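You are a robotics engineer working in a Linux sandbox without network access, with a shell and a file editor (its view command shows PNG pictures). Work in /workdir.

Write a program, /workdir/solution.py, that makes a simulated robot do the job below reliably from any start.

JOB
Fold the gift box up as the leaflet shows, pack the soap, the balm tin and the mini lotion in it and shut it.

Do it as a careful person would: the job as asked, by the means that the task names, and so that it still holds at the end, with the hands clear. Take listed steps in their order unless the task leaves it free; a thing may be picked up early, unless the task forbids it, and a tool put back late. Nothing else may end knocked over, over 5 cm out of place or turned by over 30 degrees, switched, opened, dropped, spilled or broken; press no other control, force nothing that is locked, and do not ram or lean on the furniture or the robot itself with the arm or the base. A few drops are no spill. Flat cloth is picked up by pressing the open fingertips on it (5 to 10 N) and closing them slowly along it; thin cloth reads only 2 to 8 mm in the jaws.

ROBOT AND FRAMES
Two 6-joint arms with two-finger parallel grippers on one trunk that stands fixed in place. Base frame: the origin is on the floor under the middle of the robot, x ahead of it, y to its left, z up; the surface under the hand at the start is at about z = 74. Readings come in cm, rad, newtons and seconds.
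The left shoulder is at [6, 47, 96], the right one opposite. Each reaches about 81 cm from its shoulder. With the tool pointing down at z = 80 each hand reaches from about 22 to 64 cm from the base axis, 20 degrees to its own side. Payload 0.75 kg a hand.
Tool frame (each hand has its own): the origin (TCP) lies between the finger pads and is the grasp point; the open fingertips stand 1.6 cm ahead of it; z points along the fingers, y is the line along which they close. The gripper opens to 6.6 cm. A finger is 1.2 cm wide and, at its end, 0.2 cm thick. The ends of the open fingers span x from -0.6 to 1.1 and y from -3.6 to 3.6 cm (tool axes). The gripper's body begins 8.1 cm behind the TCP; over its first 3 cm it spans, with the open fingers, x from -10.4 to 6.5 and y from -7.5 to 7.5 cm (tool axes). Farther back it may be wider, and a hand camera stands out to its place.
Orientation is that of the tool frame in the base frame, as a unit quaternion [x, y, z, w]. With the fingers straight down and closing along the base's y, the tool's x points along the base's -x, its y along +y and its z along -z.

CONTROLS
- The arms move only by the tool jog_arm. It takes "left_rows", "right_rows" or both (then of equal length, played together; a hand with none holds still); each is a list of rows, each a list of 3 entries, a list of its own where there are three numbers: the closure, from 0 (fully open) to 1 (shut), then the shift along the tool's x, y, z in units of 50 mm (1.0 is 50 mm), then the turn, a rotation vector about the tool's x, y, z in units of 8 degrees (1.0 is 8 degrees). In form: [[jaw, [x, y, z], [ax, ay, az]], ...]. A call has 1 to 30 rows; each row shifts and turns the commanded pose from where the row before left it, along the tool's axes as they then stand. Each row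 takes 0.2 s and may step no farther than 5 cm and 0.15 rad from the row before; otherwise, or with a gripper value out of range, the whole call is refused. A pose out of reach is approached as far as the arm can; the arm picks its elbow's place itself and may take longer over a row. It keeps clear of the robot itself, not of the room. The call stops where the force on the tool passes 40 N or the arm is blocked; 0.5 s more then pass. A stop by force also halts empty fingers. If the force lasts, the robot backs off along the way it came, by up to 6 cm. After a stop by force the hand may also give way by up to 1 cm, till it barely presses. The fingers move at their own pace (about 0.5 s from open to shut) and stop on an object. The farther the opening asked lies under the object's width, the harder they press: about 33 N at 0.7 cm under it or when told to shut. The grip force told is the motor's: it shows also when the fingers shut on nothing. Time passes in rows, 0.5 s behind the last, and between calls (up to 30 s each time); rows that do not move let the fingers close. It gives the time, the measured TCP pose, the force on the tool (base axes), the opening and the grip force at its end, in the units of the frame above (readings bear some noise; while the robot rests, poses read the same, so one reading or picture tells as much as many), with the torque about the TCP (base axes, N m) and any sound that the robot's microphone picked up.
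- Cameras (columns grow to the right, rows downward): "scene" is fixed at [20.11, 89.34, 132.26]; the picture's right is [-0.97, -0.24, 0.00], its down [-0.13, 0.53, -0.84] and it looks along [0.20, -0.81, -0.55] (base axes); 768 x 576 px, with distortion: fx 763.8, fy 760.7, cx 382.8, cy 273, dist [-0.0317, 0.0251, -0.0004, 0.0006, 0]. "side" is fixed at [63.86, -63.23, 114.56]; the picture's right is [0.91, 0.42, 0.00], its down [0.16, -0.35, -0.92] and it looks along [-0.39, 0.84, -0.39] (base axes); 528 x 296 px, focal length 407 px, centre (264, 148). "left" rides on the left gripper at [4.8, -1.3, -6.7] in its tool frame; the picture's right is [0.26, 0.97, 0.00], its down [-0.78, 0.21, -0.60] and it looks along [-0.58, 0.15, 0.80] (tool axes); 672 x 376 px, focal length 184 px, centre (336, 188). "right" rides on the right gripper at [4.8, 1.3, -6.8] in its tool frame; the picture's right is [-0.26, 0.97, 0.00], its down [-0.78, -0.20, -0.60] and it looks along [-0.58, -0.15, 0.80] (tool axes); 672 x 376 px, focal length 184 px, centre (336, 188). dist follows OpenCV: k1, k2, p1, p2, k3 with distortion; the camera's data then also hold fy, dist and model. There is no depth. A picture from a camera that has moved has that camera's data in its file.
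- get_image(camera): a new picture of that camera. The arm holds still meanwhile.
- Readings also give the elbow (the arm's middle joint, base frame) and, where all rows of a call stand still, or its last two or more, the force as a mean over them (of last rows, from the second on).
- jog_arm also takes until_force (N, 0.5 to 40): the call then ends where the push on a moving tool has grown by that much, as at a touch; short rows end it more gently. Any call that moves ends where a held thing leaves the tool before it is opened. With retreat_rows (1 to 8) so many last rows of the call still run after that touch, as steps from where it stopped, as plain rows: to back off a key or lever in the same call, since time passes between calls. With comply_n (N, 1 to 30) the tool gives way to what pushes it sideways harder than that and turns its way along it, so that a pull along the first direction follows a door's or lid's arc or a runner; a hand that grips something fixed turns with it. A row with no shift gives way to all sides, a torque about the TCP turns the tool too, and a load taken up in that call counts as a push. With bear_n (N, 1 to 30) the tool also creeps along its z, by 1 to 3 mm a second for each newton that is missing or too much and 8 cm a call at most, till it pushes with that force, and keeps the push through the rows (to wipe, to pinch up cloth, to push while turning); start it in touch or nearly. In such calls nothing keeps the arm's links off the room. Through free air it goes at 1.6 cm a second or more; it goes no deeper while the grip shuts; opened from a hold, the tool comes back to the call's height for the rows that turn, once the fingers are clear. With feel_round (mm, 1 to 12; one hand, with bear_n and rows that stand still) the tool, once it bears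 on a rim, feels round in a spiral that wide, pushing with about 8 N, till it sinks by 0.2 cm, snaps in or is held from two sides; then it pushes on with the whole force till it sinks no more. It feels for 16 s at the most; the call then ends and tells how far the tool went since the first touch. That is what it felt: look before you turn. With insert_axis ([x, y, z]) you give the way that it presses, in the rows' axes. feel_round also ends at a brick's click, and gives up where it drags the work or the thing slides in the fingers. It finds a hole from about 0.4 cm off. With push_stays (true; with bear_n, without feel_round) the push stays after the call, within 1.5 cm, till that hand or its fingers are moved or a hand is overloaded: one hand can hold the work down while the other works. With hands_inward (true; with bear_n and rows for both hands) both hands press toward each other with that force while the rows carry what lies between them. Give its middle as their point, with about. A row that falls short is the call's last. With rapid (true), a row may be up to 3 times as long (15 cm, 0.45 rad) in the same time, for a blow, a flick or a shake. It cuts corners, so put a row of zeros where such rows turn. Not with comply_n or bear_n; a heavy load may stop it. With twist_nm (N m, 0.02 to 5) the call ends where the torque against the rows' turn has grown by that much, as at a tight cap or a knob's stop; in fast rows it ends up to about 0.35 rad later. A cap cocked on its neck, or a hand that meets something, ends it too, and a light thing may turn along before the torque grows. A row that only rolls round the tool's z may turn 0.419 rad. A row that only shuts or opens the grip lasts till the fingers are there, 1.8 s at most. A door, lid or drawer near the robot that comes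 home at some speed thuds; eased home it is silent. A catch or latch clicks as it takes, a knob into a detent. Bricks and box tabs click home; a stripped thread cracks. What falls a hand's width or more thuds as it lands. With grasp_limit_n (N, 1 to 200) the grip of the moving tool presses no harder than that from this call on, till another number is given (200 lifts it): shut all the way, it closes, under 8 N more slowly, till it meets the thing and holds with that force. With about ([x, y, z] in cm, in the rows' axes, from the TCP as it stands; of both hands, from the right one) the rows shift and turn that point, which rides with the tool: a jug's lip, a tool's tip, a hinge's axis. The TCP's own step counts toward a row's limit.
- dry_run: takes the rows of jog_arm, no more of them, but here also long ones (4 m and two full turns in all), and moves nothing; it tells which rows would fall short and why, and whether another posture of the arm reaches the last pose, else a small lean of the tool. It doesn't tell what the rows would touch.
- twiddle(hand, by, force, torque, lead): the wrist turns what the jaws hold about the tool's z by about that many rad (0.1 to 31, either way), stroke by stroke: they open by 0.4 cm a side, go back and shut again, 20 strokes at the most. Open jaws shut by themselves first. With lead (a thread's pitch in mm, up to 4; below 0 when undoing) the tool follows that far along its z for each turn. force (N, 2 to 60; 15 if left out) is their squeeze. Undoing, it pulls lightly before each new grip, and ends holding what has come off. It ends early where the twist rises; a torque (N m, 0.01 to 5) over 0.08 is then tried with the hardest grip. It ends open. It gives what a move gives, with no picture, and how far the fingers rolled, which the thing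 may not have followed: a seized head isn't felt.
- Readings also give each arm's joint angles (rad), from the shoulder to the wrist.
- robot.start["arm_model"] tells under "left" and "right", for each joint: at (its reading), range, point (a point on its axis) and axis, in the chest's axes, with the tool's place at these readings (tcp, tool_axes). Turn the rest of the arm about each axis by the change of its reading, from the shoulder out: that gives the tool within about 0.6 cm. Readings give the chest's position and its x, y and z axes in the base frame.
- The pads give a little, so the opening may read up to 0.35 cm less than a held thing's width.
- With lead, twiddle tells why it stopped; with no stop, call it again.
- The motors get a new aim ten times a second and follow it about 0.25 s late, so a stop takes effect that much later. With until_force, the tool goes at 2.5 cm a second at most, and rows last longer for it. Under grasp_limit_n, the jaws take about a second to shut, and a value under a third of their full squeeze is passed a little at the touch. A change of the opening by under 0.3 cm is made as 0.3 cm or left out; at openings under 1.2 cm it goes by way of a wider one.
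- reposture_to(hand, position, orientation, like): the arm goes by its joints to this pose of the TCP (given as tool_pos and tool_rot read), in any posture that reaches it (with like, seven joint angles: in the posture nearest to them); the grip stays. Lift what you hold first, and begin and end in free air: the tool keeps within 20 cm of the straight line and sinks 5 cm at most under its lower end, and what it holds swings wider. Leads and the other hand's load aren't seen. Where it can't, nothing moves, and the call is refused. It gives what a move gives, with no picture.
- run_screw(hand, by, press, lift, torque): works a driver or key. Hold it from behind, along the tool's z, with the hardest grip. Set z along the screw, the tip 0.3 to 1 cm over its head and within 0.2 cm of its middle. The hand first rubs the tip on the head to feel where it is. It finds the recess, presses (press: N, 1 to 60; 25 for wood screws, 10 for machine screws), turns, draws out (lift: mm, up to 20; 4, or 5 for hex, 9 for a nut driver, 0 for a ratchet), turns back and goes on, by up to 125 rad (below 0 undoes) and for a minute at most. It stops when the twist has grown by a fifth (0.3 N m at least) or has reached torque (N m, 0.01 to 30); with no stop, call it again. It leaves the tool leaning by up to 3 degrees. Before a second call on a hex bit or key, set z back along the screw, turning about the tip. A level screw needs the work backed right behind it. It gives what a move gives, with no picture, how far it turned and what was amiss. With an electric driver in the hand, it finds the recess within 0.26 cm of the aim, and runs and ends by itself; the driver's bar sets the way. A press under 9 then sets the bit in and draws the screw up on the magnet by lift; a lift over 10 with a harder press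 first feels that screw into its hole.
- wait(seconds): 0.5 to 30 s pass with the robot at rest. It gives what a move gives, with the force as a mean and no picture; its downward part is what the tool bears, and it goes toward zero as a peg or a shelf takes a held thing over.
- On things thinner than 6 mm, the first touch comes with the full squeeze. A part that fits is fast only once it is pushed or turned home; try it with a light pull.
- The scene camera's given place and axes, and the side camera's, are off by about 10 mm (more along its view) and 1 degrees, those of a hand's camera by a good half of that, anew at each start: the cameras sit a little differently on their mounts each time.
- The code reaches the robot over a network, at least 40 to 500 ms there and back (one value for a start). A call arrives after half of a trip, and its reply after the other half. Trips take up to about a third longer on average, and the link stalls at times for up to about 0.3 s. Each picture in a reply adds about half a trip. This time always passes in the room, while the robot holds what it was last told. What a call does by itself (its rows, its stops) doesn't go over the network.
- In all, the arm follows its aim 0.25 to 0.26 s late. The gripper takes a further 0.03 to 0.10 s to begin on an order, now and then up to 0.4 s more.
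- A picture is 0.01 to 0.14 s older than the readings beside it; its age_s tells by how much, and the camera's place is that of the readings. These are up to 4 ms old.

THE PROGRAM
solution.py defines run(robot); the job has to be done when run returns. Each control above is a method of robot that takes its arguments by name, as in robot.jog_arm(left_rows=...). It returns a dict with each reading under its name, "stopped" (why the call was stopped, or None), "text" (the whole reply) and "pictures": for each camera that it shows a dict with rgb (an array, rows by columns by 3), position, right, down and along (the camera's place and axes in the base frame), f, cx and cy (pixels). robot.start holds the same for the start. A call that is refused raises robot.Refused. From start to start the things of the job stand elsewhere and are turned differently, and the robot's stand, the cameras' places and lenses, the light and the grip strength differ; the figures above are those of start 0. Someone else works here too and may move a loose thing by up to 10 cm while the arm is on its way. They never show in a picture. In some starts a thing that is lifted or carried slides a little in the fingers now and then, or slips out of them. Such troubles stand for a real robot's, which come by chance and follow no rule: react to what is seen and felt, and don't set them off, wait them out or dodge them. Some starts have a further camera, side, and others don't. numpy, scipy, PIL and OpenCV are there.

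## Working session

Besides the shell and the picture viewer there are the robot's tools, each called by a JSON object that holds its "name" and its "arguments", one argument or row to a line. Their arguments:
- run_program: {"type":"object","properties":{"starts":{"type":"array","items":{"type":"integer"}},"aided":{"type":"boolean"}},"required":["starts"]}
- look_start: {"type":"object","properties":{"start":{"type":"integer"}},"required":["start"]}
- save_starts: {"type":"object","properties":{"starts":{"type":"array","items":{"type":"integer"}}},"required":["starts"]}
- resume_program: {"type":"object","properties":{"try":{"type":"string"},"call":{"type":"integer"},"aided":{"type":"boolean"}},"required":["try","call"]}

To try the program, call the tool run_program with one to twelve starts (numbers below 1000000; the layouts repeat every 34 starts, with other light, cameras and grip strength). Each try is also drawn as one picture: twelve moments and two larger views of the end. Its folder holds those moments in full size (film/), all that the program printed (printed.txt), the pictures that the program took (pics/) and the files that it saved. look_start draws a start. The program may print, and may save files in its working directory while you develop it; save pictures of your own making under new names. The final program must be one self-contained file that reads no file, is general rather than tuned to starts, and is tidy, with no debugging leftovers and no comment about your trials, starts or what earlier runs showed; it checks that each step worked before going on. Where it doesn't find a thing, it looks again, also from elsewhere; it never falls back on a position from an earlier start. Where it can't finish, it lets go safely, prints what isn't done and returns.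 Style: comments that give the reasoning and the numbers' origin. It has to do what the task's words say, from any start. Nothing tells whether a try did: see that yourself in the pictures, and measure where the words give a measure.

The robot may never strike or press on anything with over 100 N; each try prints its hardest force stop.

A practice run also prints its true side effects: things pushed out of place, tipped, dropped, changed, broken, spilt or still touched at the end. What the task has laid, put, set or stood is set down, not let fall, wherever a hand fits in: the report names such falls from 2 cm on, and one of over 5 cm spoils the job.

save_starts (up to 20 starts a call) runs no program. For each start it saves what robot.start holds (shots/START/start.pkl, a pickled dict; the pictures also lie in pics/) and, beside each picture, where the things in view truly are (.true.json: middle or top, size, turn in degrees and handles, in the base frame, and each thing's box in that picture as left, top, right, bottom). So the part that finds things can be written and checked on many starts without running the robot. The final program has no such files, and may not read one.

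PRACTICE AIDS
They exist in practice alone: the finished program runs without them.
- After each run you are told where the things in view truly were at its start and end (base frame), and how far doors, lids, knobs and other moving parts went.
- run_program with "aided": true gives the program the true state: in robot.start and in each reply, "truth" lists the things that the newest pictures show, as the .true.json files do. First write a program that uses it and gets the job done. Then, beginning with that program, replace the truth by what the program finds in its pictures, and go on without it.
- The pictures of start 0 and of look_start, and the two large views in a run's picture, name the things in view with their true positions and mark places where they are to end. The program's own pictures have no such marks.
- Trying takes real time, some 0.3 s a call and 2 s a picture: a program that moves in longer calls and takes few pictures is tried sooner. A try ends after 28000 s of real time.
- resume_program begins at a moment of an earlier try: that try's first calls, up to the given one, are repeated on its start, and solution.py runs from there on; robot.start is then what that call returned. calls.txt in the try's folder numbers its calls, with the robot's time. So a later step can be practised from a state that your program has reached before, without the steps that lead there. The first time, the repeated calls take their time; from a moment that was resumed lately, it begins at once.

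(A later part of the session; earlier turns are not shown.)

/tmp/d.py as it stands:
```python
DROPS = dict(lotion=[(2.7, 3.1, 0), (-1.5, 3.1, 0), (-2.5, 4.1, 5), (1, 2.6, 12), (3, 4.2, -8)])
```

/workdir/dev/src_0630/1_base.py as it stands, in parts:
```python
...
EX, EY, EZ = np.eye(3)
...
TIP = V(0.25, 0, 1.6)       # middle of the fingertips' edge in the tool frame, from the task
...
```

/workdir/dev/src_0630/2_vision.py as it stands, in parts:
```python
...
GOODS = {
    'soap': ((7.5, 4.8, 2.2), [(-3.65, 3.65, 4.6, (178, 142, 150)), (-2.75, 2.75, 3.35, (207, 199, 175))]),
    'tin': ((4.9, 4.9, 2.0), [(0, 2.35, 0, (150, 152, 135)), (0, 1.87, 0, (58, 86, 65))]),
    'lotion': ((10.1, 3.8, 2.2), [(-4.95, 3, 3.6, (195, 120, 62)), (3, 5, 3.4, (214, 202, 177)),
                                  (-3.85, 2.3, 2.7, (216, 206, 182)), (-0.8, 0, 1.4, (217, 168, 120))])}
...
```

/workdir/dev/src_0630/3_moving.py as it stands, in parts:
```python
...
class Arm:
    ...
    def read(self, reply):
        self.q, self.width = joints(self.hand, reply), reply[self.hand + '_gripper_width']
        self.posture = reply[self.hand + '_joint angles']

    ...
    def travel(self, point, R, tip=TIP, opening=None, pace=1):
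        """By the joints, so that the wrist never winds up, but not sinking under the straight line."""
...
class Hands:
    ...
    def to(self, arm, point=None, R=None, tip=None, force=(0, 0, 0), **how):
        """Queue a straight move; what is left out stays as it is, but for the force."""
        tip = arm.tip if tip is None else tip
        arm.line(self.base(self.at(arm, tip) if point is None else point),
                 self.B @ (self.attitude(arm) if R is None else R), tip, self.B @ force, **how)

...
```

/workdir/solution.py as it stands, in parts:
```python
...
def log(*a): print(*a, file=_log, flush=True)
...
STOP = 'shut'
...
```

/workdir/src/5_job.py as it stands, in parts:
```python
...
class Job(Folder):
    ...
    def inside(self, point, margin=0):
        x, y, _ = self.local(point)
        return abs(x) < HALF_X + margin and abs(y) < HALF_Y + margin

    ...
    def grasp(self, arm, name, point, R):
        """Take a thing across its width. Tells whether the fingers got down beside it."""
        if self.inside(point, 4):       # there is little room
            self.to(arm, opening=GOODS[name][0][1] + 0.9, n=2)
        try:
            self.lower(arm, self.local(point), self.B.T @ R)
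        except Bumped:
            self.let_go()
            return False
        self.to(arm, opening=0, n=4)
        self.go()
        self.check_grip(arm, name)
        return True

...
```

{"name": "resume_program", "arguments": {
  "try": "runs/109_start252",
  "call": 312,
  "aided": true
}}

```text
start 252: the program ran to its end; ended at 1260 s after 346 calls; force stops 0; side effects: gift lotion was dropped, not set down; mini lotion was let fall 6 cm into its place; picture: runs/112_start252/film.png
truly, at the start (base frame, cm): gift box middle [34.3, 4.9, 74.1], turned -7.0 degrees; soap middle [46.5, -30.7, 75.9], turned -118.0 degrees; gift box inside top [34.3, 5.0, 74.3], turned -7.0 degrees; balm tin middle [38.7, -26.5, 75.8], turned -134.0 degrees; mini lotion middle [32.0, -20.7, 75.9], turned -39.0 degrees; gift box front wall middle [33.2, -4.4, 74.1], turned to -0.0 degrees (shut 90.0, open 0.0); gift box wall top middle [32.9, -7.1, 74.1], turned to -0.0 degrees (shut 90.0, open 0.0); parts board middle [39.3, -25.7, 74.4], turned -124.0 degrees; gift box right side middle [45.3, 3.6, 74.1], turned to 0.0 degrees (shut 90.0, open 0.0); gift box inner wall middle [32.6, -9.8, 74.1], turned to 0.0 degrees (shut 90.0, open 0.0); gift box right front ear middle [44.2, -5.8, 74.1], turned to -0.0 degrees (shut 90.0, open 0.0); gift box left side middle [23.3, 6.1, 74.1], turned to 0.0 degrees (shut 90.0, open 0.0); gift box back wall middle [35.3, 14.1, 74.1], turned to -0.0 degrees (shut 90.0, open 0.0); gift box left front ear middle [22.2, -3.3, 74.1], turned to -0.0 degrees (shut 90.0, open 0.0); gift box right back ear middle [46.3, 12.8, 74.1], turned to 0.0 degrees (shut 90.0, open 0.0); gift box left back ear middle [24.4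, 15.3, 74.1], turned to 0.0 degrees (shut 90.0, open 0.0)
truly, at the end (base frame, cm): gift box middle [38.7, 16.7, 74.1], turned 16.0 degrees; soap middle [36.6, 13.6, 75.4], turned 15.0 degrees; gift box inside top [38.6, 16.8, 74.3], turned 16.0 degrees; balm tin middle [43.9, 15.8, 75.3], turned -39.0 degrees; mini lotion middle [37.9, 20.2, 75.4], turned 102.0 degrees; gift box wall top middle [40.5, 10.3, 79.0], turned to 88.5 degrees (shut 90.0, open 0.0); gift box right back ear middle [42.6, 24.8, 76.6], turned to 86.4 degrees (shut 90.0, open 0.0); gift box left back ear middle [31.1, 21.5, 76.6], turned to 86.5 degrees (shut 90.0, open 0.0); gift box inner wall middle [40.4, 10.7, 76.6], turned to 90.6 degrees (shut 90.0, open 0.0); gift box right side middle [47.0, 19.0, 76.6], turned to 89.2 degrees (shut 90.0, open 0.0); gift box back wall middle [36.3, 25.1, 75.7], turned to 38.8 degrees (shut 90.0, open 0.0); gift box front wall middle [40.6, 10.0, 76.6], turned to 89.4 degrees (shut 90.0, open 0.0); gift box left side middle [30.3, 14.3, 76.6], turned to 89.1 degrees (shut 90.0, open 0.0); gift box lid middle [34.5, 31.7, 81.1], turned to -0.4 degrees (shut 90.0, open 0.0); gift box right front ear middle [46.0, 11.9, 76.6], turned to 89.6 degrees (shut 90.0, open 0.0); gift box right lid wing middle [42.7, 33.1, 82.7], turned to 86.4 degrees (shut 90.0, open 0.0)
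truly, parts that move: gift box front wall turns from 90 (shut) to 0 (open) degrees: -0 at the start, -1.2 to 90.2 on the way, 89.4 at the end; gift box wall top turns from 90 (shut) to 0 (open) degrees: -0 at the start, -0.3 to 96.8 on the way, 88.5 at the end; gift box right side turns from 90 (shut) to 0 (open) degrees: 0 at the start, 0 to 143 on the way, 89.2 at the end; gift box inner wall turns from 90 (shut) to 0 (open) degrees: 0 at the start, 0 to 109.2 on the way, 90.6 at the end; gift box right front ear turns from 90 (shut) to 0 (open) degrees: -0 at the start, -19.3 to 150.2 on the way, 89.6 at the end; gift box left side turns from 90 (shut) to 0 (open) degrees: 0 at the start, 0 to 142.8 on the way, 89.1 at the end; gift box back wall turns from 90 (shut) to 0 (open) degrees: -0 at the start, -1.2 to 44.7 on the way, 38.8 at the end; gift box left front ear turns from 90 (shut) to 0 (open) degrees: -0 at the start, -18.9 to 150.1 on the way, 89.6 at the end
finished
```

```bash
cd /workdir && cat > dev/dr <<'EOF'
#!/bin/bash
grep -E "DROP|TAKE|SHOVE|NO ROOM|BUMP|^-- |FINI|STOP|BODY .* n[2-5]" $(dev/L)/log.txt | cut -c1-210
EOF
chmod +x dev/dr; dev/dr
```

```text
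-- #312 t=710 pack lotion
DROP lotion 2.7 3.1 0
#366 BODY lotion n4 sc 0.89 40.5,21.2,75.4 T8 | 40.2,21.3,75.4 T0
TAKE lotion 1.4,3.5,0.2 178 crowd 1222 | soap -3.0,-1.4,1.4 y-1 T0 tin 4.3,-1.2,1.3 y-48 T0 lotion 2.4,3.8,1.4 y89 T0
DROP lotion -1.5 3.1 0
#419 BODY lotion n4 sc 0.73 36.6,19.2,75.2 T16 | 36.3,19.2,75.4 T0
TAKE lotion 0.8,2.7,0.1 179 crowd 5555542 | soap -3.0,-1.4,1.4 y-1 T0 tin 4.2,-1.1,1.3 y-48 T0 lotion -2.0,2.9,1.4 y90 T0
NO ROOM
SHOVE lotion 0 -1.7,2.7,1.2
#457 BODY lotion n4 sc 0.82 38.2,19.0,75.3 T14 | 37.9,19.1,75.4 T0
TAKE lotion 1.2,2.7,0.2 -178 crowd 3325115555 | soap -2.9,-2.1,1.4 y0 T0 tin 4.6,-1.5,1.3 y-53 T0 lotion 0.1,2.8,1.4 y92 T0
DROP lotion -2.5 4.1 5
#510 BODY lotion n4 sc 0.83 35.0,19.5,75.3 T9 | 34.8,19.4,75.4 T0
TAKE lotion -1.3,4.1,0.2 -176 crowd 0000 | soap -2.9,-2.2,1.4 y-1 T0 tin 4.6,-1.5,1.3 y-53 T0 lotion -2.9,4.1,1.4 y94 T0
DROP lotion 1 2.6 12
#563 BODY lotion n4 sc 0.82 39.1,19.1,75.5 T12 | 38.8,19.1,75.4 T0
TAKE lotion 1.5,2.6,0.3 -175 crowd 120324555 | soap -2.9,-2.1,1.4 y-1 T0 tin 4.6,-1.4,1.3 y-53 T0 lotion 0.9,2.8,1.4 y95 T0
DROP lotion 3 4.2 -8
#616 BODY lotion n4 sc 0.87 40.5,21.1,75.4 T17 | 40.2,21.0,75.4 T0
TAKE lotion 1.2,4.3,0.3 172 crowd 000 | soap -2.9,-2.2,1.4 y0 T0 tin 4.7,-2.0,1.3 y-54 T0 lotion 2.7,4.3,1.4 y84 T0
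FINISHED t=1259 -0.1,0.2,1.2 bw=39 fbe=86 ffe=90 fs=89 gw=86 f=59? fw=89 iw=91 nbe=86 nfe=90? ns=89 nw=87? wt=88
```

```bash
cd /workdir && python3 - <<'EOF'
p='src/5_job.py'; s=open(p).read()
a='''        if self.inside(point, 4):       # there is little room
            self.to(arm, opening=GOODS[name][0][1] + 0.9, n=2)
'''
b='''        if self.inside(point, 4):       # there is little room: the fingers get in line while still over the walls
            arm.travel(point + 5.5 * EZ, R, TIP, GOODS[name][0][1] + 0.9)
'''
assert a in s; open(p,'w').write(s.replace(a,b))
EOF
echo "DROPS = dict(tin=[(3.3, -1.5, 0), (3.3, -3.2, 0), (0, 3.6, 0), (5.2, -3, 0)], lotion=[(0.5,2.2,0),(2,3,25)])" > /tmp/d.py; dev/mk runs/109_start253/w292.pkl stop=shut dev/x_in.py /tmp/d.py
```

```text
(no output)
```

{"name": "resume_program", "arguments": {
  "try": "runs/109_start253",
  "call": 292,
  "aided": true
}}

```text
start 253: the program ran to its end; ended at 1358 s after 440 calls; force stops 0; side effects: gift tin was dropped, not set down; balm tin was let fall 5 cm into its place; picture: runs/113_start253/film.png
truly, at the start (base frame, cm): gift box middle [36.4, 10.1, 74.1], turned -20.0 degrees; soap middle [33.8, -16.1, 75.9], turned 14.0 degrees; gift box inside top [36.5, 10.3, 74.3], turned -20.0 degrees; balm tin middle [35.9, -24.7, 75.8], turned -2.0 degrees; mini lotion middle [36.1, -33.5, 75.9], turned 93.0 degrees; gift box front wall middle [33.2, 1.4, 74.1], turned to -0.0 degrees (shut 90.0, open 0.0); gift box wall top middle [32.2, -1.2, 74.1], turned to -0.0 degrees (shut 90.0, open 0.0); gift box left side middle [26.1, 14.0, 74.1], turned to 0.0 degrees (shut 90.0, open 0.0); gift box back wall middle [39.7, 18.8, 74.1], turned to -0.0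 degrees (shut 90.0, open 0.0); gift box left front ear middle [22.8, 5.1, 74.1], turned to -0.0 degrees (shut 90.0, open 0.0); gift box inner wall middle [31.3, -3.7, 74.1], turned to 0.0 degrees (shut 90.0, open 0.0); gift box right side middle [46.8, 6.2, 74.1], turned to 0.0 degrees (shut 90.0, open 0.0); gift box right front ear middle [43.5, -2.7, 74.1], turned to -0.0 degrees (shut 90.0, open 0.0); gift box left back ear middle [29.3, 22.6, 74.1], turned to 0.0 degrees (shut 90.0, open 0.0); gift box right back ear middle [50.0, 14.9, 74.1], turned to 0.0 degrees (shut 90.0, open 0.0); parts board middle [34.9, -24.8, 74.4], turned 8.0 degrees
truly, at the end (base frame, cm): gift box middle [40.0, 16.0, 74.1], turned 12.0 degrees; soap middle [36.9, 13.5, 75.4], turned 11.0 degrees; gift box inside top [40.0, 16.2, 74.3], turned 12.0 degrees; balm tin middle [44.8, 15.0, 75.3], turned 1.0 degrees; mini lotion middle [39.8, 19.7, 75.4], turned -79.0 degrees; gift box wall top middle [41.4, 9.5, 79.0], turned to 87.6 degrees (shut 90.0, open 0.0); gift box right back ear middle [44.5, 23.9, 76.6], turned to 85.0 degrees (shut 90.0, open 0.0); gift box left back ear middle [32.8, 21.4, 76.6], turned to 86.2 degrees (shut 90.0, open 0.0); gift box inner wall middle [41.3, 9.9, 76.6], turned to 91.6 degrees (shut 90.0, open 0.0); gift box back wall middle [38.2, 24.6, 75.7], turned to 40.3 degrees (shut 90.0, open 0.0); gift box right side middle [48.5, 17.8, 76.6], turned to 89.0 degrees (shut 90.0, open 0.0); gift box lid middle [36.9, 31.2, 81.4], turned to -0.4 degrees (shut 90.0, open 0.0); gift box front wall middle [41.4, 9.2, 76.6], turned to 89.4 degrees (shut 90.0, open 0.0); gift box right lid wing middle [45.1, 31.9, 82.9], turned to 87.9 degrees (shut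 90.0, open 0.0); gift box left side middle [31.5, 14.2, 76.6], turned to 89.2 degrees (shut 90.0, open 0.0); gift box left lid wing middle [29.0, 28.6, 82.9], turned to 88.7 degrees (shut 90.0, open 0.0)
truly, parts that move: gift box front wall turns from 90 (shut) to 0 (open) degrees: -0 at the start, -1.9 to 90.3 on the way, 89.4 at the end; gift box wall top turns from 90 (shut) to 0 (open) degrees: -0 at the start, -0.3 to 97.4 on the way, 87.6 at the end; gift box left side turns from 90 (shut) to 0 (open) degrees: 0 at the start, 0 to 143.5 on the way, 89.2 at the end; gift box back wall turns from 90 (shut) to 0 (open) degrees: -0 at the start, -1.3 to 45.4 on the way, 40.3 at the end; gift box left front ear turns from 90 (shut) to 0 (open) degrees: -0 at the start, -20.7 to 150.6 on the way, 89.6 at the end; gift box inner wall turns from 90 (shut) to 0 (open) degrees: 0 at the start, 0 to 110.3 on the way, 91.6 at the end; gift box right side turns from 90 (shut) to 0 (open) degrees: 0 at the start, 0 to 140.9 on the way, 89 at the end; gift box right front ear turns from 90 (shut) to 0 (open) degrees: -0 at the start, -13.2 to 150 on the way, 89.6 at the end
finished
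```

```bash
cd /workdir && dev/dr
```

```text
-- #292 t=661 pack tin
DROP tin 3.3 -1.5 0
#343 BODY tin n4 sc 0.71 43.1,16.2,75.8 T28 | 43.0,16.3,75.3 T0
TAKE tin 3.2,-1.7,0.8 135 crowd 0010230020100 | soap -3.7,-1.4,1.4 y1 T0 tin 3.4,-1.8,1.3 y80 T0 lotion -15.9,-47.8,2.0 y78 T0
DROP tin 3.3 -3.2 0
#396 BODY tin n4 sc 0.63 43.2,14.4,75.5 T28 | 43.2,14.6,75.3 T0
TAKE tin 3.0,-3.2,0.5 106 crowd 124 | soap -3.7,-1.3,1.4 y2 T0 tin 3.1,-3.3,1.3 y137 T0 lotion -15.8,-47.7,1.9 y79 T0
DROP tin 0 3.6 0
#449 BODY tin n4 sc 0.57 38.8,20.2,76.3 T45 | 38.6,20.4,76.5 T36
TAKE tin 0.4,3.2,1.3 91 crowd 5543201011111 | soap -3.6,-1.0,1.4 y8 T0 tin 0.1,3.6,2.5 y-171 T36 lotion -15.7,-47.6,1.9 y79 T0
DROP tin 5.2 -3 0
#502 BODY tin n4 sc 0.66 45.2,15.1,75.6 T29 | 45.1,15.3,75.3 T0
SHOVE tin 1 5.2,-3.2,1.6
#526 BODY tin n4 sc 0.68 44.6,17.3,75.9 T24 | 44.5,17.3,75.3 T0
TAKE tin 4.6,-0.2,0.9 137 crowd 000000000 | soap -3.5,-0.9,1.4 y7 T0 tin 4.8,-0.2,1.3 y-65 T0 lotion -14.6,-47.4,2.0 y80 T0
-- #566 t=1081 pack lotion
DROP lotion 0.5 2.2 0
#618 BODY lotion n4 sc 0.62 39.8,19.6,76.1 T64 | 39.7,19.7,76.1 T55
SHOVE lotion 2 0.6,3.3,2.1
#637 BODY lotion n4 sc 0.67 39.9,19.2,75.6 T8 | 39.8,19.2,75.4 T0
TAKE lotion 1.4,2.7,0.4 178 crowd 2414105515235 | soap -3.6,-1.5,1.4 y1 T0 tin 4.4,-1.5,1.3 y-12 T0 lotion 0.5,2.8,1.4 y-90 T0
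DROP lotion 2 3 25
#690 BODY lotion n4 sc 0.74 41.7,20.1,75.3 T14 | 41.5,20.1,75.4 T0
TAKE lotion 1.7,3.3,0.2 -172 crowd 000112 | soap -3.7,-1.7,1.4 y-1 T0 tin 4.4,-1.9,1.3 y-11 T0 lotion 2.3,3.4,1.4 y-82 T0
FINISHED t=1358 -0.0,0.1,-0.1 bw=40 fbe=85 ffe=90? fs=89 gw=88 f=58? fw=89 iw=92 nbe=86 nfe=90? ns=89 nw=89 wt=88
```

```bash
cd /workdir && ls -d runs/10[3-9]_start250 runs/10[4-8]* | sort -u; for r in runs/10[3-6]_start250; do echo "## $r"; grep -E "BUMP|BODY .* n[2-5]|set_down.*,[01]\.[0-9] e|grasp<|^-- .* pack |FINI|STOP" $r/log.txt | cut -d'|' -f1 | cut -c1-120 | head -16; done; echo "DROPS = dict(tin=[(4.4, -1.4, 0)])
def _pack(s): s.pack_good('tin')
Job.pack = _pack" > /tmp/d.py; dev/mk runs/109_start253/w292.pkl stop=shut dev/x_in.py /tmp/d.py
```

```text
runs/103_start250
runs/104_start250
runs/105_start240
runs/105_start250
runs/106_start250
runs/107_start250
runs/108_start250
## runs/103_start250
-- #246 t=593 pack soap
#288 BODY soap n4 sc 0.79 48.5,-14.8,76.5 T6 
#300 grasp<carry r 1.0,-33.0,2.1 e -0.0,0.1,-0.0 F 1,0,6 w4.70 
#304 set_down<carry r -8.3,-13.6,1.3 e -0.0,0.1,0.5 F -4,-3,9 w4.70 
#316 grasp<carry l -8.7,-13.5,0.6 e -0.0,0.1,-0.1 F 0,1,4 w4.70 
#317 lift_to<carry l -3.0,-1.2,6.8 e 0.2,-0.0,-0.1 F 1,-2,-2 w0.00 
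#336 BODY soap n4 sc 0.81 37.6,14.5,75.5 T0 
#345 grasp<carry l -2.5,-1.4,1.1 e 0.1,0.1,-0.0 F 0,1,7 w4.72 
#349 set_down<carry l -3.4,-1.1,1.1 e -0.1,0.0,0.1 F -0,2,10 w4.72 
-- #353 t=774 pack tin
#368 grasp<carry r -4.2,-36.4,1.4 e 0.0,-0.0,-0.2 F -0,-1,4 w4.72 
#372 set_down<carry r -8.4,-13.8,0.4 e -0.1,-0.1,-0.3 F -1,-1,1 w4.72 
#383 grasp<carry l -8.4,-13.8,0.5 e 0.0,-0.0,-0.2 F 1,-2,6 w4.68 
#387 set_down<carry l 4.4,-1.3,0.8 e -0.1,0.0,-0.1 F -0,1,-1 w4.68 
-- #391 t=821 pack lotion
#406 grasp<carry r -13.1,-36.8,1.5 e -0.1,0.0,-0.1 F -0,-0,3 w3.59 
## runs/104_start250
-- #246 t=593 pack soap
#269 grasp<carry r 1.1,-35.8,1.0 e -0.3,-0.3,-0.6 F -2,-1,3 w4.70 
#273 set_down<carry r -8.4,-14.3,0.3 e -0.1,-0.2,-0.4 F -2,-2,0 w4.70 
#285 grasp<carry l -8.9,-13.9,0.5 e -0.0,0.2,-0.2 F 0,-0,5 w4.70 
#286 lift_to<carry l -3.0,-1.1,6.8 e 0.3,0.1,-0.1 F -1,2,0 w0.00 
#305 BODY soap n4 sc 0.86 37.5,14.1,75.5 T5 
#323 BODY soap n4 sc 0.77 37.3,16.1,75.7 T3 
#332 grasp<carry l -3.2,-0.2,1.1 e -0.1,0.2,-0.1 F -0,2,4 w4.70 
#336 set_down<carry l -8.3,-14.2,1.0 e -0.1,-0.0,0.3 F -2,4,8 w4.70 
#349 BODY soap n5 sc 0.90 35.2,1.7,75.4 T6 
#358 grasp<carry l -7.7,-14.3,1.2 e 0.2,-0.1,0.2 F 1,-1,5 w4.72 
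#362 set_down<carry l -3.2,-1.4,1.3 e 0.0,0.0,0.4 F -2,3,15 w4.72 
-- #366 t=814 pack tin
#381 grasp<carry r -4.2,-36.8,1.5 e -0.1,0.1,-0.1 F -1,-0,6 w4.70 
#385 set_down<carry r -8.4,-14.3,0.5 e -0.1,-0.2,-0.2 F 0,1,4 w4.70 
#396 grasp<carry l -8.4,-14.6,0.5 e 0.0,0.1,-0.2 F -2,5,1 w4.68 
## runs/105_start250
-- #238 t=588 pack soap
#258 grasp<carry r 4.5,-34.1,1.5 e -0.1,0.1,-0.0 F -5,-1,3 w4.70 
#262 set_down<carry r -8.1,-13.9,0.7 e -0.0,0.0,0.0 F 1,1,1 w4.70 
#274 grasp<carry l -8.2,-14.1,0.4 e 0.0,0.0,-0.3 F -0,3,3 w4.70 
#278 set_down<carry l -3.2,-0.9,0.7 e 0.0,0.3,-0.3 F -2,3,0 w4.70 
-- #282 t=651 pack tin
#297 grasp<carry r -4.1,-36.5,1.5 e -0.1,-0.0,-0.1 F -0,-0,6 w4.72 
#301 set_down<carry r -8.1,-13.9,0.6 e -0.0,-0.1,-0.1 F -2,-1,4 w4.72 
#312 grasp<carry l -7.8,-14.2,0.6 e 0.2,0.1,-0.1 F 1,1,5 w4.70 
#316 set_down<carry l 4.4,-1.2,0.8 e -0.1,0.2,-0.2 F -1,1,4 w4.70 
-- #320 t=698 pack lotion
#335 grasp<carry r -13.0,-37.1,1.4 e -0.2,-0.1,-0.1 F -2,-1,5 w3.59 
#339 set_down<carry r -8.2,-13.9,0.5 e -0.1,-0.1,-0.1 F 1,1,2 w3.59 
#350 grasp<carry l -8.4,-13.8,0.6 e 0.1,0.2,-0.2 F 1,-2,5 w3.57 
#354 set_down<carry l 0.4,4.0,0.9 e -0.1,0.2,-0.1 F -2,3,1 w3.57 
#424 tuck_flap<act2 l 0.8,1.8,9.2 e 0.8,-0.2,2.9 F 0,0,-0 r -1.7,-3.2,8.0 e -1.7,2.2,1.7 F -0,1,0 w0.00 
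## runs/106_start250
FINISHED t=825 -0.0,0.1,0.2 bw=88 fbe=90 ffe=90? fs=89 gw=88 f=87 fw=89? iw=90? l=93 nbe=90 nfe=90? ns=89 nw=88 wt=89
```

{"name": "resume_program", "arguments": {
  "try": "runs/109_start253",
  "call": 292,
  "aided": true
}}

```text
start 253: the program ran to its end; ended at 791 s after 91 calls; force stops 0; side effects: balm tin was let fall 5 cm into its place; picture: runs/114_start253/film.png
truly, at the start (base frame, cm): gift box middle [36.4, 10.1, 74.1], turned -20.0 degrees; soap middle [33.8, -16.1, 75.9], turned 14.0 degrees; gift box inside top [36.5, 10.3, 74.3], turned -20.0 degrees; balm tin middle [35.9, -24.7, 75.8], turned -2.0 degrees; mini lotion middle [36.1, -33.5, 75.9], turned 93.0 degrees; gift box front wall middle [33.2, 1.4, 74.1], turned to -0.0 degrees (shut 90.0, open 0.0); gift box wall top middle [32.2, -1.2, 74.1], turned to -0.0 degrees (shut 90.0, open 0.0); gift box left side middle [26.1, 14.0, 74.1], turned to 0.0 degrees (shut 90.0, open 0.0); gift box back wall middle [39.7, 18.8, 74.1], turned to -0.0 degrees (shut 90.0, open 0.0); gift box left front ear middle [22.8, 5.1, 74.1], turned to -0.0 degrees (shut 90.0, open 0.0); gift box inner wall middle [31.3, -3.7, 74.1], turned to 0.0 degrees (shut 90.0, open 0.0); gift box right side middle [46.8, 6.2, 74.1], turned to 0.0 degrees (shut 90.0, open 0.0); gift box right front ear middle [43.5, -2.7, 74.1], turned to -0.0 degrees (shut 90.0, open 0.0); gift box left back ear middle [29.3, 22.6, 74.1], turned to 0.0 degrees (shut 90.0, open 0.0); gift box right back ear middle [50.0, 14.9, 74.1], turned to 0.0 degrees (shut 90.0, open 0.0); parts board middle [34.9, -24.8, 74.4], turned 8.0 degrees
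truly, at the end (base frame, cm): gift box middle [39.7, 16.9, 74.1], turned 14.0 degrees; soap middle [36.5, 14.6, 75.4], turned 15.0 degrees; gift box inside top [39.6, 17.0, 74.3], turned 14.0 degrees; balm tin middle [44.3, 16.5, 75.3], turned 149.0 degrees; mini lotion middle [36.1, -33.5, 75.9], turned 93.0 degrees; gift box wall top middle [41.3, 10.5, 79.0], turned to 87.8 degrees (shut 90.0, open 0.0); gift box right side middle [48.1, 18.9, 76.6], turned to 89.0 degrees (shut 90.0, open 0.0); gift box right front ear middle [46.9, 11.8, 76.6], turned to 89.6 degrees (shut 90.0, open 0.0); gift box inner wall middle [41.2, 10.8, 76.6], turned to 91.4 degrees (shut 90.0, open 0.0); gift box front wall middle [41.3, 10.1, 76.6], turned to 89.4 degrees (shut 90.0, open 0.0); gift box right back ear middle [43.9, 24.9, 76.6], turned to 85.2 degrees (shut 90.0, open 0.0); gift box back wall middle [37.6, 25.3, 75.7], turned to 41.1 degrees (shut 90.0, open 0.0); gift box left front ear middle [35.7, 9.1, 76.6], turned to 89.6 degrees (shut 90.0, open 0.0); gift box left back ear middle [32.3, 22.0, 76.6], turned to 86.4 degrees (shut 90.0, open 0.0); gift box left side middle [31.3, 14.8, 76.6], turned to 89.2 degrees (shut 90.0, open 0.0); gift box right lid wing middle [44.3, 32.8, 83.1], turned to 88.0 degrees (shut 90.0, open 0.0)
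truly, parts that move: gift box front wall turns from 90 (shut) to 0 (open) degrees: -0 at the start, -0 to 89.4 on the way, 89.4 at the end; gift box wall top turns from 90 (shut) to 0 (open) degrees: -0 at the start, -0 to 87.8 on the way, 87.8 at the end; gift box left side turns from 90 (shut) to 0 (open) degrees: 0 at the start, 0 to 89.2 on the way, 89.2 at the end; gift box back wall turns from 90 (shut) to 0 (open) degrees: -0 at the start, -0 to 41.3 on the way, 41.1 at the end; gift box left front ear turns from 90 (shut) to 0 (open) degrees: -0 at the start, -0 to 89.6 on the way, 89.6 at the end; gift box inner wall turns from 90 (shut) to 0 (open) degrees: 0 at the start, 0 to 91.4 on the way, 91.4 at the end; gift box right side turns from 90 (shut) to 0 (open) degrees: 0 at the start, 0 to 89.2 on the way, 89 at the end; gift box right front ear turns from 90 (shut) to 0 (open) degrees: -0 at the start, -0 to 89.6 on the way, 89.6 at the end
finished
```

```bash
cd /workdir && dev/mk && awk 'length>120' src/*.py | wc -l
```

```text
0
```

{"name": "run_program", "arguments": {
  "starts": [1004,264,265,266,267,268,269,270,271,272,273,274],
  "aided": true
}}

```text
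start 1004: the program ran to its end; ended at 946 s after 414 calls; force stops 0; side effects: none; picture: runs/115_start1004/film.png
truly, at the start (base frame, cm): gift box middle [42.4, 11.9, 74.1], turned -19.0 degrees; soap middle [46.7, -13.9, 75.9], turned -5.0 degrees; gift box inside top [42.4, 12.1, 74.3], turned -19.0 degrees; balm tin middle [46.0, -22.8, 75.8], turned -21.0 degrees; mini lotion middle [43.3, -31.2, 75.9], turned 74.0 degrees; gift box left front ear middle [28.8, 6.7, 74.1], turned to -0.0 degrees (shut 90.0, open 0.0); parts board middle [45.0, -22.6, 74.4], turned -11.0 degrees; gift box left side middle [31.9, 15.6, 74.1], turned to 0.0 degrees (shut 90.0, open 0.0); gift box front wall middle [39.3, 3.1, 74.1], turned to -0.0 degrees (shut 90.0, open 0.0); gift box wall top middle [38.3, 0.6, 74.1], turned to -0.0 degrees (shut 90.0, open 0.0); gift box inner wall middle [37.4, -2.0, 74.1], turned to 0.0 degrees (shut 90.0, open 0.0); gift box left back ear middle [35.0, 24.4, 74.1], turned to 0.0 degrees (shut 90.0, open 0.0); gift box back wall middle [45.5, 20.7, 74.1], turned to -0.0 degrees (shut 90.0, open 0.0); gift box right front ear middle [49.6, -0.7, 74.1], turned to -0.0 degrees (shut 90.0, open 0.0); gift box right side middle [52.8, 8.2, 74.1], turned to 0.0 degrees (shut 90.0, open 0.0); gift box left lid wing middle [39.1, 32.6, 74.1], turned to 0.0 degrees (shut 90.0, open 0.0)
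truly, at the end (base frame, cm): gift box middle [39.9, 16.3, 74.1], turned 14.0 degrees; soap middle [37.1, 13.8, 75.4], turned 10.0 degrees; gift box inside top [39.8, 16.5, 74.3], turned 14.0 degrees; balm tin middle [44.6, 16.1, 75.3], turned 81.0 degrees; mini lotion middle [39.4, 20.0, 75.4], turned 103.0 degrees; parts board middle [45.0, -22.6, 74.4], turned -11.0 degrees; gift box back wall middle [38.1, 23.1, 76.6], turned to 87.7 degrees (shut 90.0, open 0.0); gift box left back ear middle [32.5, 21.2, 76.6], turned to 89.7 degrees (shut 90.0, open 0.0); gift box right back ear middle [44.0, 24.2, 76.6], turned to 89.7 degrees (shut 90.0, open 0.0); gift box lid middle [39.7, 17.0, 78.8], turned to 94.0 degrees (shut 90.0, open 0.0); gift box left lid wing middle [31.8, 14.7, 76.9], turned to 87.8 degrees (shut 90.0, open 0.0); gift box left side middle [31.5, 14.2, 76.6], turned to 89.5 degrees (shut 90.0, open 0.0); gift box right lid wing middle [47.8, 18.8, 76.9], turned to 87.8 degrees (shut 90.0, open 0.0); gift box right side middle [48.3, 18.5, 76.6], turned to 89.5 degrees (shut 90.0, open 0.0); gift box wall top middle [41.5, 9.9, 79.0], turned to 87.7 degrees (shut 90.0, open 0.0); gift box lid flap middle [41.3, 10.7, 76.6], turned to 85.7 degrees (shut 90.0, open 0.0)
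truly, parts that move: gift box left front ear turns from 90 (shut) to 0 (open) degrees: -0 at the start, -10.6 to 149.5 on the way, 89.6 at the end; gift box left side turns from 90 (shut) to 0 (open) degrees: 0 at the start, 0 to 139.6 on the way, 89.5 at the end; gift box front wall turns from 90 (shut) to 0 (open) degrees: -0 at the start, -4.5 to 90.6 on the way, 89.4 at the end; gift box wall top turns from 90 (shut) to 0 (open) degrees: -0 at the start, -0.3 to 96.7 on the way, 87.7 at the end; gift box inner wall turns from 90 (shut) to 0 (open) degrees: 0 at the start, 0 to 110.7 on the way, 91.4 at the end; gift box left back ear turns from 90 (shut) to 0 (open) degrees: 0 at the start, -10.6 to 149.7 on the way, 89.7 at the end; gift box back wall turns from 90 (shut) to 0 (open) degrees: -0 at the start, -1.2 to 90.5 on the way, 87.7 at the end; gift box right front ear turns from 90 (shut) to 0 (open) degrees: -0 at the start, -16.4 to 149.8 on the way, 89.6 at the end
finished

start 264: the program ran to its end; ended at 903 s after 442 calls; force stops 0; side effects: none; picture: runs/115_start264/film.png
truly, at the start (base frame, cm): gift box middle [43.5, 12.9, 74.1], turned -2.0 degrees; soap middle [33.2, -16.6, 75.9], turned 102.0 degrees; gift box inside top [43.5, 13.0, 74.3], turned -2.0 degrees; balm tin middle [41.9, -14.7, 75.8], turned 86.0 degrees; mini lotion middle [50.7, -14.7, 75.9], turned -179.0 degrees; parts board middle [42.0, -15.7, 74.4], turned 96.0 degrees; gift box left side middle [32.4, 13.3, 74.1], turned to 0.0 degrees (shut 90.0, open 0.0); gift box left front ear middle [32.0, 3.8, 74.1], turned to -0.0 degrees (shut 90.0, open 0.0); gift box inner wall middle [42.9, -1.9, 74.1], turned to 0.0 degrees (shut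 90.0, open 0.0); gift box left back ear middle [32.8, 22.6, 74.1], turned to 0.0 degrees (shut 90.0, open 0.0); gift box wall top middle [43.0, 0.8, 74.1], turned to -0.0 degrees (shut 90.0, open 0.0); gift box front wall middle [43.1, 3.6, 74.1], turned to -0.0 degrees (shut 90.0, open 0.0); gift box back wall middle [43.8, 22.2, 74.1], turned to -0.0 degrees (shut 90.0, open 0.0); gift box left lid wing middle [34.2, 31.7, 74.1], turned to 0.0 degrees (shut 90.0, open 0.0); gift box right front ear middle [54.1, 3.0, 74.1], turned to -0.0 degrees (shut 90.0, open 0.0); gift box lid middle [44.2, 31.0, 74.1], turned to 0.0 degrees (shut 90.0, open 0.0)
truly, at the end (base frame, cm): gift box middle [40.0, 17.2, 74.1], turned 14.0 degrees; soap middle [37.4, 14.8, 75.4], turned -170.0 degrees; gift box inside top [40.0, 17.4, 74.3], turned 14.0 degrees; balm tin middle [44.7, 17.0, 75.3], turned 178.0 degrees; mini lotion middle [39.7, 21.0, 75.4], turned -76.0 degrees; parts board middle [42.0, -15.7, 74.4], turned 96.0 degrees; gift box back wall middle [38.4, 24.0, 76.6], turned to 87.3 degrees (shut 90.0, open 0.0); gift box left back ear middle [32.6, 22.2, 76.6], turned to 89.4 degrees (shut 90.0, open 0.0); gift box right back ear middle [44.3, 25.0, 76.6], turned to 89.4 degrees (shut 90.0, open 0.0); gift box lid middle [39.9, 17.9, 79.0], turned to 92.5 degrees (shut 90.0, open 0.0); gift box left lid wing middle [31.9, 15.6, 77.2], turned to 87.7 degrees (shut 90.0, open 0.0); gift box right lid wing middle [48.0, 19.6, 77.2], turned to 87.7 degrees (shut 90.0, open 0.0); gift box left side middle [31.6, 15.1, 76.6], turned to 89.2 degrees (shut 90.0, open 0.0); gift box right side middle [48.5, 19.3, 76.6], turned to 89.2 degrees (shut 90.0, open 0.0);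 gift box wall top middle [41.6, 10.8, 79.0], turned to 87.7 degrees (shut 90.0, open 0.0); gift box lid flap middle [41.4, 11.6, 77.0], turned to 87.1 degrees (shut 90.0, open 0.0)
truly, parts that move: gift box left side turns from 90 (shut) to 0 (open) degrees: 0 at the start, 0 to 141.5 on the way, 89.2 at the end; gift box left front ear turns from 90 (shut) to 0 (open) degrees: -0 at the start, -14.6 to 151 on the way, 89.6 at the end; gift box inner wall turns from 90 (shut) to 0 (open) degrees: 0 at the start, 0 to 110.3 on the way, 91.5 at the end; gift box left back ear turns from 90 (shut) to 0 (open) degrees: 0 at the start, -14.6 to 150.2 on the way, 89.4 at the end; gift box wall top turns from 90 (shut) to 0 (open) degrees: -0 at the start, -0.3 to 97.7 on the way, 87.7 at the end; gift box front wall turns from 90 (shut) to 0 (open) degrees: -0 at the start, -2 to 90.6 on the way, 89.4 at the end; gift box back wall turns from 90 (shut) to 0 (open) degrees: -0 at the start, -1.3 to 90.5 on the way, 87.3 at the end; gift box left lid wing turns from 90 (shut) to 0 (open) degrees: 0 at the start, -0.6 to 143 on the way, 87.7 at the end
finished

start 265: the program ran to its end; ended at 858 s after 421 calls; force stops 0; side effects: none; picture: runs/115_start265/film.png
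truly, at the start (base frame, cm): gift box middle [34.6, 11.4, 74.1], turned -19.0 degrees; soap middle [44.9, -34.1, 75.9], turned -177.0 degrees; gift box inside top [34.7, 11.5, 74.3], turned -19.0 degrees; balm tin middle [44.3, -25.2, 75.8], turned 167.0 degrees; mini lotion middle [45.8, -16.5, 75.9], turned -98.0 degrees; parts board middle [45.3, -25.3, 74.4], turned 177.0 degrees; gift box front wall middle [31.5, 2.5, 74.1], turned to -0.0 degrees (shut 90.0, open 0.0); gift box wall top middle [30.6, 0.0, 74.1], turned to -0.0 degrees (shut 90.0, open 0.0); gift box inner wall middle [29.8, -2.6, 74.1], turned to 0.0 degrees (shut 90.0, open 0.0); gift box left front ear middle [21.1, 6.0, 74.1], turned to -0.0 degrees (shut 90.0, open 0.0); gift box left side middle [24.2, 15.0, 74.1], turned to 0.0 degrees (shut 90.0, open 0.0); gift box right front ear middle [41.9, -1.3, 74.1], turned to -0.0 degrees (shut 90.0, open 0.0); gift box right side middle [45.1, 7.7, 74.1], turned to 0.0 degrees (shut 90.0, open 0.0); gift box back wall middle [37.7, 20.2, 74.1], turned to -0.0 degrees (shut 90.0, open 0.0); gift box left back ear middle [27.2, 23.7, 74.1], turned to 0.0 degrees (shut 90.0, open 0.0); gift box right back ear middle [48.1, 16.5, 74.1], turned to 0.0 degrees (shut 90.0, open 0.0)
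truly, at the end (base frame, cm): gift box middle [39.9, 17.6, 74.1], turned 15.0 degrees; soap middle [37.1, 15.2, 75.4], turned 11.0 degrees; gift box inside top [39.9, 17.8, 74.3], turned 15.0 degrees; balm tin middle [44.7, 17.5, 75.3], turned -88.0 degrees; mini lotion middle [39.0, 21.2, 75.4], turned -78.0 degrees; gift box back wall middle [38.2, 24.4, 76.6], turned to 87.3 degrees (shut 90.0, open 0.0); parts board middle [45.3, -25.3, 74.4], turned 177.0 degrees; gift box left back ear middle [32.5, 22.5, 76.6], turned to 89.4 degrees (shut 90.0, open 0.0); gift box right back ear middle [44.0, 25.5, 76.6], turned to 89.4 degrees (shut 90.0, open 0.0); gift box lid middle [39.8, 18.3, 78.9], turned to 92.8 degrees (shut 90.0, open 0.0); gift box left lid wing middle [31.8, 15.9, 77.1], turned to 87.7 degrees (shut 90.0, open 0.0); gift box right lid wing middle [47.8, 20.1, 77.1], turned to 87.8 degrees (shut 90.0, open 0.0); gift box left side middle [31.5, 15.4, 76.6], turned to 89.2 degrees (shut 90.0, open 0.0); gift box right side middle [48.3, 19.8, 76.6], turned to 89.2 degrees (shut 90.0, open 0.0); gift box wall top middle [41.6, 11.2, 79.0], turned to 88.1 degrees (shut 90.0, open 0.0); gift box lid flap middle [41.4, 12.0, 77.0], turned to 86.8 degrees (shut 90.0, open 0.0)
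truly, parts that move: gift box front wall turns from 90 (shut) to 0 (open) degrees: -0 at the start, -2.5 to 90.6 on the way, 89.4 at the end; gift box wall top turns from 90 (shut) to 0 (open) degrees: -0 at the start, -0.3 to 97.2 on the way, 88.1 at the end; gift box inner wall turns from 90 (shut) to 0 (open) degrees: 0 at the start, 0 to 109 on the way, 91 at the end; gift box left front ear turns from 90 (shut) to 0 (open) degrees: -0 at the start, -25.4 to 150.6 on the way, 89.6 at the end; gift box left side turns from 90 (shut) to 0 (open) degrees: 0 at the start, 0 to 145.2 on the way, 89.2 at the end; gift box right front ear turns from 90 (shut) to 0 (open) degrees: -0 at the start, -21.6 to 149.4 on the way, 89.6 at the end; gift box right side turns from 90 (shut) to 0 (open) degrees: 0 at the start, 0 to 143.8 on the way, 89.2 at the end; gift box back wall turns from 90 (shut) to 0 (open) degrees: -0 at the start, -1.3 to 90.5 on the way, 87.3 at the end
finished

start 266: the program ran to its end; ended at 832 s after 417 calls; force stops 0; side effects: none; picture: runs/115_start266/film.png
truly, at the start (base frame, cm): gift box middle [44.5, 18.3, 74.1], turned -31.0 degrees; soap middle [46.9, -16.2, 75.9], turned 75.0 degrees; gift box inside top [44.6, 18.5, 74.3], turned -31.0 degrees; balm tin middle [55.5, -18.5, 75.8], turned 59.0 degrees; mini lotion middle [63.3, -22.6, 75.9], turned 154.0 degrees; gift box wall top middle [38.3, 8.0, 74.1], turned to -0.0 degrees (shut 90.0, open 0.0); gift box front wall middle [39.7, 10.3, 74.1], turned to -0.0 degrees (shut 90.0, open 0.0); gift box left front ear middle [30.1, 15.9, 74.1], turned to -0.0 degrees (shut 90.0, open 0.0); gift box inner wall middle [36.9, 5.7, 74.1], turned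 to 0.0 degrees (shut 90.0, open 0.0); gift box left side middle [35.0, 24.0, 74.1], turned to 0.0 degrees (shut 90.0, open 0.0); gift box right front ear middle [49.1, 4.5, 74.1], turned to -0.0 degrees (shut 90.0, open 0.0); gift box right side middle [54.0, 12.6, 74.1], turned to 0.0 degrees (shut 90.0, open 0.0); gift box left back ear middle [39.8, 32.0, 74.1], turned to 0.0 degrees (shut 90.0, open 0.0); gift box back wall middle [49.3, 26.3, 74.1], turned to -0.0 degrees (shut 90.0, open 0.0); gift box right back ear middle [58.7, 20.6, 74.1], turned to 0.0 degrees (shut 90.0, open 0.0); gift box lid middle [53.8, 33.9, 74.1], turned to 0.0 degrees (shut 90.0, open 0.0)
truly, at the end (base frame, cm): gift box middle [39.3, 16.9, 74.1], turned 14.0 degrees; soap middle [36.3, 14.3, 75.4], turned -169.0 degrees; gift box inside top [39.3, 17.0, 74.3], turned 14.0 degrees; balm tin middle [43.5, 16.6, 75.3], turned 161.0 degrees; mini lotion middle [38.9, 20.7, 75.4], turned -77.0 degrees; gift box back wall middle [37.7, 23.7, 76.6], turned to 88.0 degrees (shut 90.0, open 0.0); gift box left back ear middle [32.0, 21.8, 76.6], turned to 90.2 degrees (shut 90.0, open 0.0); gift box right back ear middle [43.6, 24.6, 76.6], turned to 90.2 degrees (shut 90.0, open 0.0); gift box lid middle [39.2, 17.5, 78.8], turned to 93.0 degrees (shut 90.0, open 0.0); gift box left lid wing middle [31.2, 15.3, 77.0], turned to 87.7 degrees (shut 90.0, open 0.0); gift box left side middle [30.9, 14.8, 76.6], turned to 89.4 degrees (shut 90.0, open 0.0); gift box right lid wing middle [47.3, 19.2, 77.0], turned to 87.7 degrees (shut 90.0, open 0.0); parts board middle [55.1, -19.4, 74.4], turned 69.0 degrees; gift box right side middle [47.8, 18.9, 76.6], turned to 89.4 degrees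 (shut 90.0, open 0.0); gift box wall top middle [40.9, 10.4, 79.0], turned to 87.8 degrees (shut 90.0, open 0.0); gift box lid flap middle [40.7, 11.2, 76.8], turned to 86.8 degrees (shut 90.0, open 0.0)
truly, parts that move: gift box wall top turns from 90 (shut) to 0 (open) degrees: -0 at the start, -0.3 to 97.6 on the way, 87.8 at the end; gift box front wall turns from 90 (shut) to 0 (open) degrees: -0 at the start, -2.5 to 90.6 on the way, 89.4 at the end; gift box left front ear turns from 90 (shut) to 0 (open) degrees: -0 at the start, -20.4 to 149.7 on the way, 89.6 at the end; gift box inner wall turns from 90 (shut) to 0 (open) degrees: 0 at the start, 0 to 110.2 on the way, 91.4 at the end; gift box left side turns from 90 (shut) to 0 (open) degrees: 0 at the start, 0 to 143.4 on the way, 89.4 at the end; gift box right front ear turns from 90 (shut) to 0 (open) degrees: -0 at the start, -12.8 to 147.9 on the way, 89.6 at the end; gift box right side turns from 90 (shut) to 0 (open) degrees: 0 at the start, 0 to 140.7 on the way, 89.4 at the end; gift box left back ear turns from 90 (shut) to 0 (open) degrees: 0 at the start, -20.4 to 149.2 on the way, 90.2 at the end
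finished

start 267: the program ran to its end; ended at 859 s after 406 calls; force stops 0; side effects: none; picture: runs/115_start267/film.png
truly, at the start (base frame, cm): gift box middle [42.0, 16.3, 74.1], turned -28.0 degrees; soap middle [45.0, -11.5, 75.9], turned 117.0 degrees; gift box inside top [42.1, 16.4, 74.3], turned -28.0 degrees; balm tin middle [52.9, -7.4, 75.8], turned 101.0 degrees; mini lotion middle [61.4, -5.3, 75.9], turned -164.0 degrees; gift box left side middle [32.2, 21.5, 74.1], turned to 0.0 degrees (shut 90.0, open 0.0); gift box left back ear middle [36.6, 29.7, 74.1], turned to 0.0 degrees (shut 90.0, open 0.0); gift box left front ear middle [27.8, 13.1, 74.1], turned to -0.0 degrees (shut 90.0, open 0.0); gift box back wall middle [46.4, 24.5, 74.1], turned to -0.0 degrees (shut 90.0, open 0.0); gift box front wall middle [37.6, 8.1, 74.1], turned to -0.0 degrees (shut 90.0, open 0.0); gift box wall top middle [36.3, 5.6, 74.1], turned to -0.0 degrees (shut 90.0, open 0.0); gift box inner wall middle [35.0, 3.3, 74.1], turned to 0.0 degrees (shut 90.0, open 0.0); gift box right side middle [51.8, 11.0, 74.1], turned to 0.0 degrees (shut 90.0, open 0.0); gift box left lid wing middle [41.9, 37.2, 74.1], turned to 0.0 degrees (shut 90.0, open 0.0); gift box lid middle [50.6, 32.2, 74.1], turned to -0.0 degrees (shut 90.0, open 0.0); gift box right back ear middle [56.1, 19.2, 74.1], turned to 0.0 degrees (shut 90.0, open 0.0)
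truly, at the end (base frame, cm): gift box middle [39.3, 17.6, 74.1], turned 15.0 degrees; soap middle [36.7, 15.2, 75.4], turned -169.0 degrees; gift box inside top [39.2, 17.7, 74.3], turned 15.0 degrees; balm tin middle [44.0, 17.6, 75.3], turned -165.0 degrees; mini lotion middle [38.3, 21.4, 75.4], turned -74.0 degrees; gift box back wall middle [37.5, 24.3, 76.6], turned to 87.5 degrees (shut 90.0, open 0.0); gift box left back ear middle [31.8, 22.4, 76.6], turned to 89.5 degrees (shut 90.0, open 0.0); gift box right back ear middle [43.3, 25.5, 76.6], turned to 89.5 degrees (shut 90.0, open 0.0); gift box lid middle [39.1, 18.2, 78.9], turned to 92.8 degrees (shut 90.0, open 0.0); gift box left lid wing middle [31.2, 15.8, 77.1], turned to 87.7 degrees (shut 90.0, open 0.0); gift box right lid wing middle [47.2, 20.1, 77.1], turned to 87.7 degrees (shut 90.0, open 0.0); gift box left side middle [30.9, 15.3, 76.6], turned to 89.2 degrees (shut 90.0, open 0.0); gift box right side middle [47.7, 19.8, 76.6], turned to 89.2 degrees (shut 90.0, open 0.0); parts board middle [53.2, -8.3, 74.4], turned 111.0 degrees; gift box wall top middle [41.0, 11.2, 79.0], turned to 86.2 degrees (shut 90.0, open 0.0); gift box lid flap middle [40.8, 12.0, 76.9], turned to 86.9 degrees (shut 90.0, open 0.0)
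truly, parts that move: gift box left side turns from 90 (shut) to 0 (open) degrees: 0 at the start, 0 to 141.6 on the way, 89.2 at the end; gift box left back ear turns from 90 (shut) to 0 (open) degrees: 0 at the start, -14.7 to 148.6 on the way, 89.5 at the end; gift box left front ear turns from 90 (shut) to 0 (open) degrees: -0 at the start, -14.7 to 150.1 on the way, 89.6 at the end; gift box back wall turns from 90 (shut) to 0 (open) degrees: -0 at the start, -1.5 to 90.5 on the way, 87.5 at the end; gift box front wall turns from 90 (shut) to 0 (open) degrees: -0 at the start, -1.3 to 90.6 on the way, 89.4 at the end; gift box wall top turns from 90 (shut) to 0 (open) degrees: -0 at the start, -0.3 to 97.1 on the way, 86.2 at the end; gift box inner wall turns from 90 (shut) to 0 (open) degrees: 0 at the start, 0 to 108.7 on the way, 92.9 at the end; gift box right side turns from 90 (shut) to 0 (open) degrees: 0 at the start, 0 to 143.7 on the way, 89.2 at the end
finished

start 268: the program ran to its end; ended at 987 s after 383 calls; force stops 0; side effects: none; picture: runs/115_start268/film.png
truly, at the start (base frame, cm): gift box middle [44.6, 9.9, 74.1], turned 2.0 degrees; soap middle [50.3, -11.8, 75.9], turned 10.0 degrees; gift box inside top [44.5, 10.0, 74.3], turned 2.0 degrees; balm tin middle [51.9, -20.5, 75.8], turned -6.0 degrees; mini lotion middle [51.4, -29.3, 75.9], turned 89.0 degrees; gift box left side middle [33.5, 9.5, 74.1], turned to 0.0 degrees (shut 90.0, open 0.0); gift box left front ear middle [33.8, 0.0, 74.1], turned to -0.0 degrees (shut 90.0, open 0.0); gift box left back ear middle [33.2, 18.8, 74.1], turned to 0.0 degrees (shut 90.0, open 0.0); gift box front wall middle [44.8, 0.5, 74.1], turned to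 -0.0 degrees (shut 90.0, open 0.0); gift box back wall middle [44.3, 19.2, 74.1], turned to -0.0 degrees (shut 90.0, open 0.0); gift box wall top middle [44.9, -2.2, 74.1], turned to -0.0 degrees (shut 90.0, open 0.0); gift box inner wall middle [45.0, -4.9, 74.1], turned to 0.0 degrees (shut 90.0, open 0.0); gift box left lid wing middle [34.0, 28.0, 74.1], turned to 0.0 degrees (shut 90.0, open 0.0); gift box lid middle [44.0, 28.0, 74.1], turned to 0.0 degrees (shut 90.0, open 0.0); gift box right side middle [55.6, 10.2, 74.1], turned to 0.0 degrees (shut 90.0, open 0.0); gift box right front ear middle [55.9, 0.7, 74.1], turned to -0.0 degrees (shut 90.0, open 0.0)
truly, at the end (base frame, cm): gift box middle [39.8, 17.6, 74.1], turned 15.0 degrees; soap middle [36.6, 15.3, 75.4], turned 14.0 degrees; gift box inside top [39.8, 17.8, 74.3], turned 15.0 degrees; balm tin middle [44.5, 17.7, 75.3], turned 97.0 degrees; mini lotion middle [38.8, 21.5, 75.4], turned -75.0 degrees; gift box back wall middle [38.0, 24.4, 76.6], turned to 87.4 degrees (shut 90.0, open 0.0); gift box left back ear middle [32.4, 22.5, 76.6], turned to 89.4 degrees (shut 90.0, open 0.0); gift box right back ear middle [43.9, 25.5, 76.6], turned to 89.4 degrees (shut 90.0, open 0.0); gift box lid middle [39.7, 18.3, 78.9], turned to 93.1 degrees (shut 90.0, open 0.0); parts board middle [50.9, -20.5, 74.4], turned 4.0 degrees; gift box left lid wing middle [31.7, 15.9, 77.1], turned to 87.9 degrees (shut 90.0, open 0.0); gift box right lid wing middle [47.7, 20.2, 77.1], turned to 88.2 degrees (shut 90.0, open 0.0); gift box left side middle [31.5, 15.4, 76.6], turned to 89.3 degrees (shut 90.0, open 0.0); gift box right side middle [48.2, 19.9, 76.6], turned to 89.3 degrees (shut 90.0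, open 0.0); gift box wall top middle [41.5, 11.3, 79.0], turned to 88.4 degrees (shut 90.0, open 0.0); gift box lid flap middle [41.3, 12.1, 76.9], turned to 86.6 degrees (shut 90.0, open 0.0)
truly, parts that move: gift box left side turns from 90 (shut) to 0 (open) degrees: 0 at the start, 0 to 141.8 on the way, 89.3 at the end; gift box left front ear turns from 90 (shut) to 0 (open) degrees: -0 at the start, -16.1 to 150.6 on the way, 89.6 at the end; gift box left back ear turns from 90 (shut) to 0 (open) degrees: 0 at the start, -16 to 149.7 on the way, 89.4 at the end; gift box front wall turns from 90 (shut) to 0 (open) degrees: -0 at the start, -2 to 90.6 on the way, 89.4 at the end; gift box back wall turns from 90 (shut) to 0 (open) degrees: -0 at the start, -1.2 to 90.5 on the way, 87.4 at the end; gift box wall top turns from 90 (shut) to 0 (open) degrees: -0 at the start, -0.2 to 97.2 on the way, 88.4 at the end; gift box inner wall turns from 90 (shut) to 0 (open) degrees: 0 at the start, 0 to 110.7 on the way, 90.8 at the end; gift box left lid wing turns from 90 (shut) to 0 (open) degrees: 0 at the start, -0.1 to 147.1 on the way, 87.9 at the end
finished

start 269: the program ran to its end; ended at 941 s after 432 calls; force stops 0; side effects: none; picture: runs/115_start269/film.png
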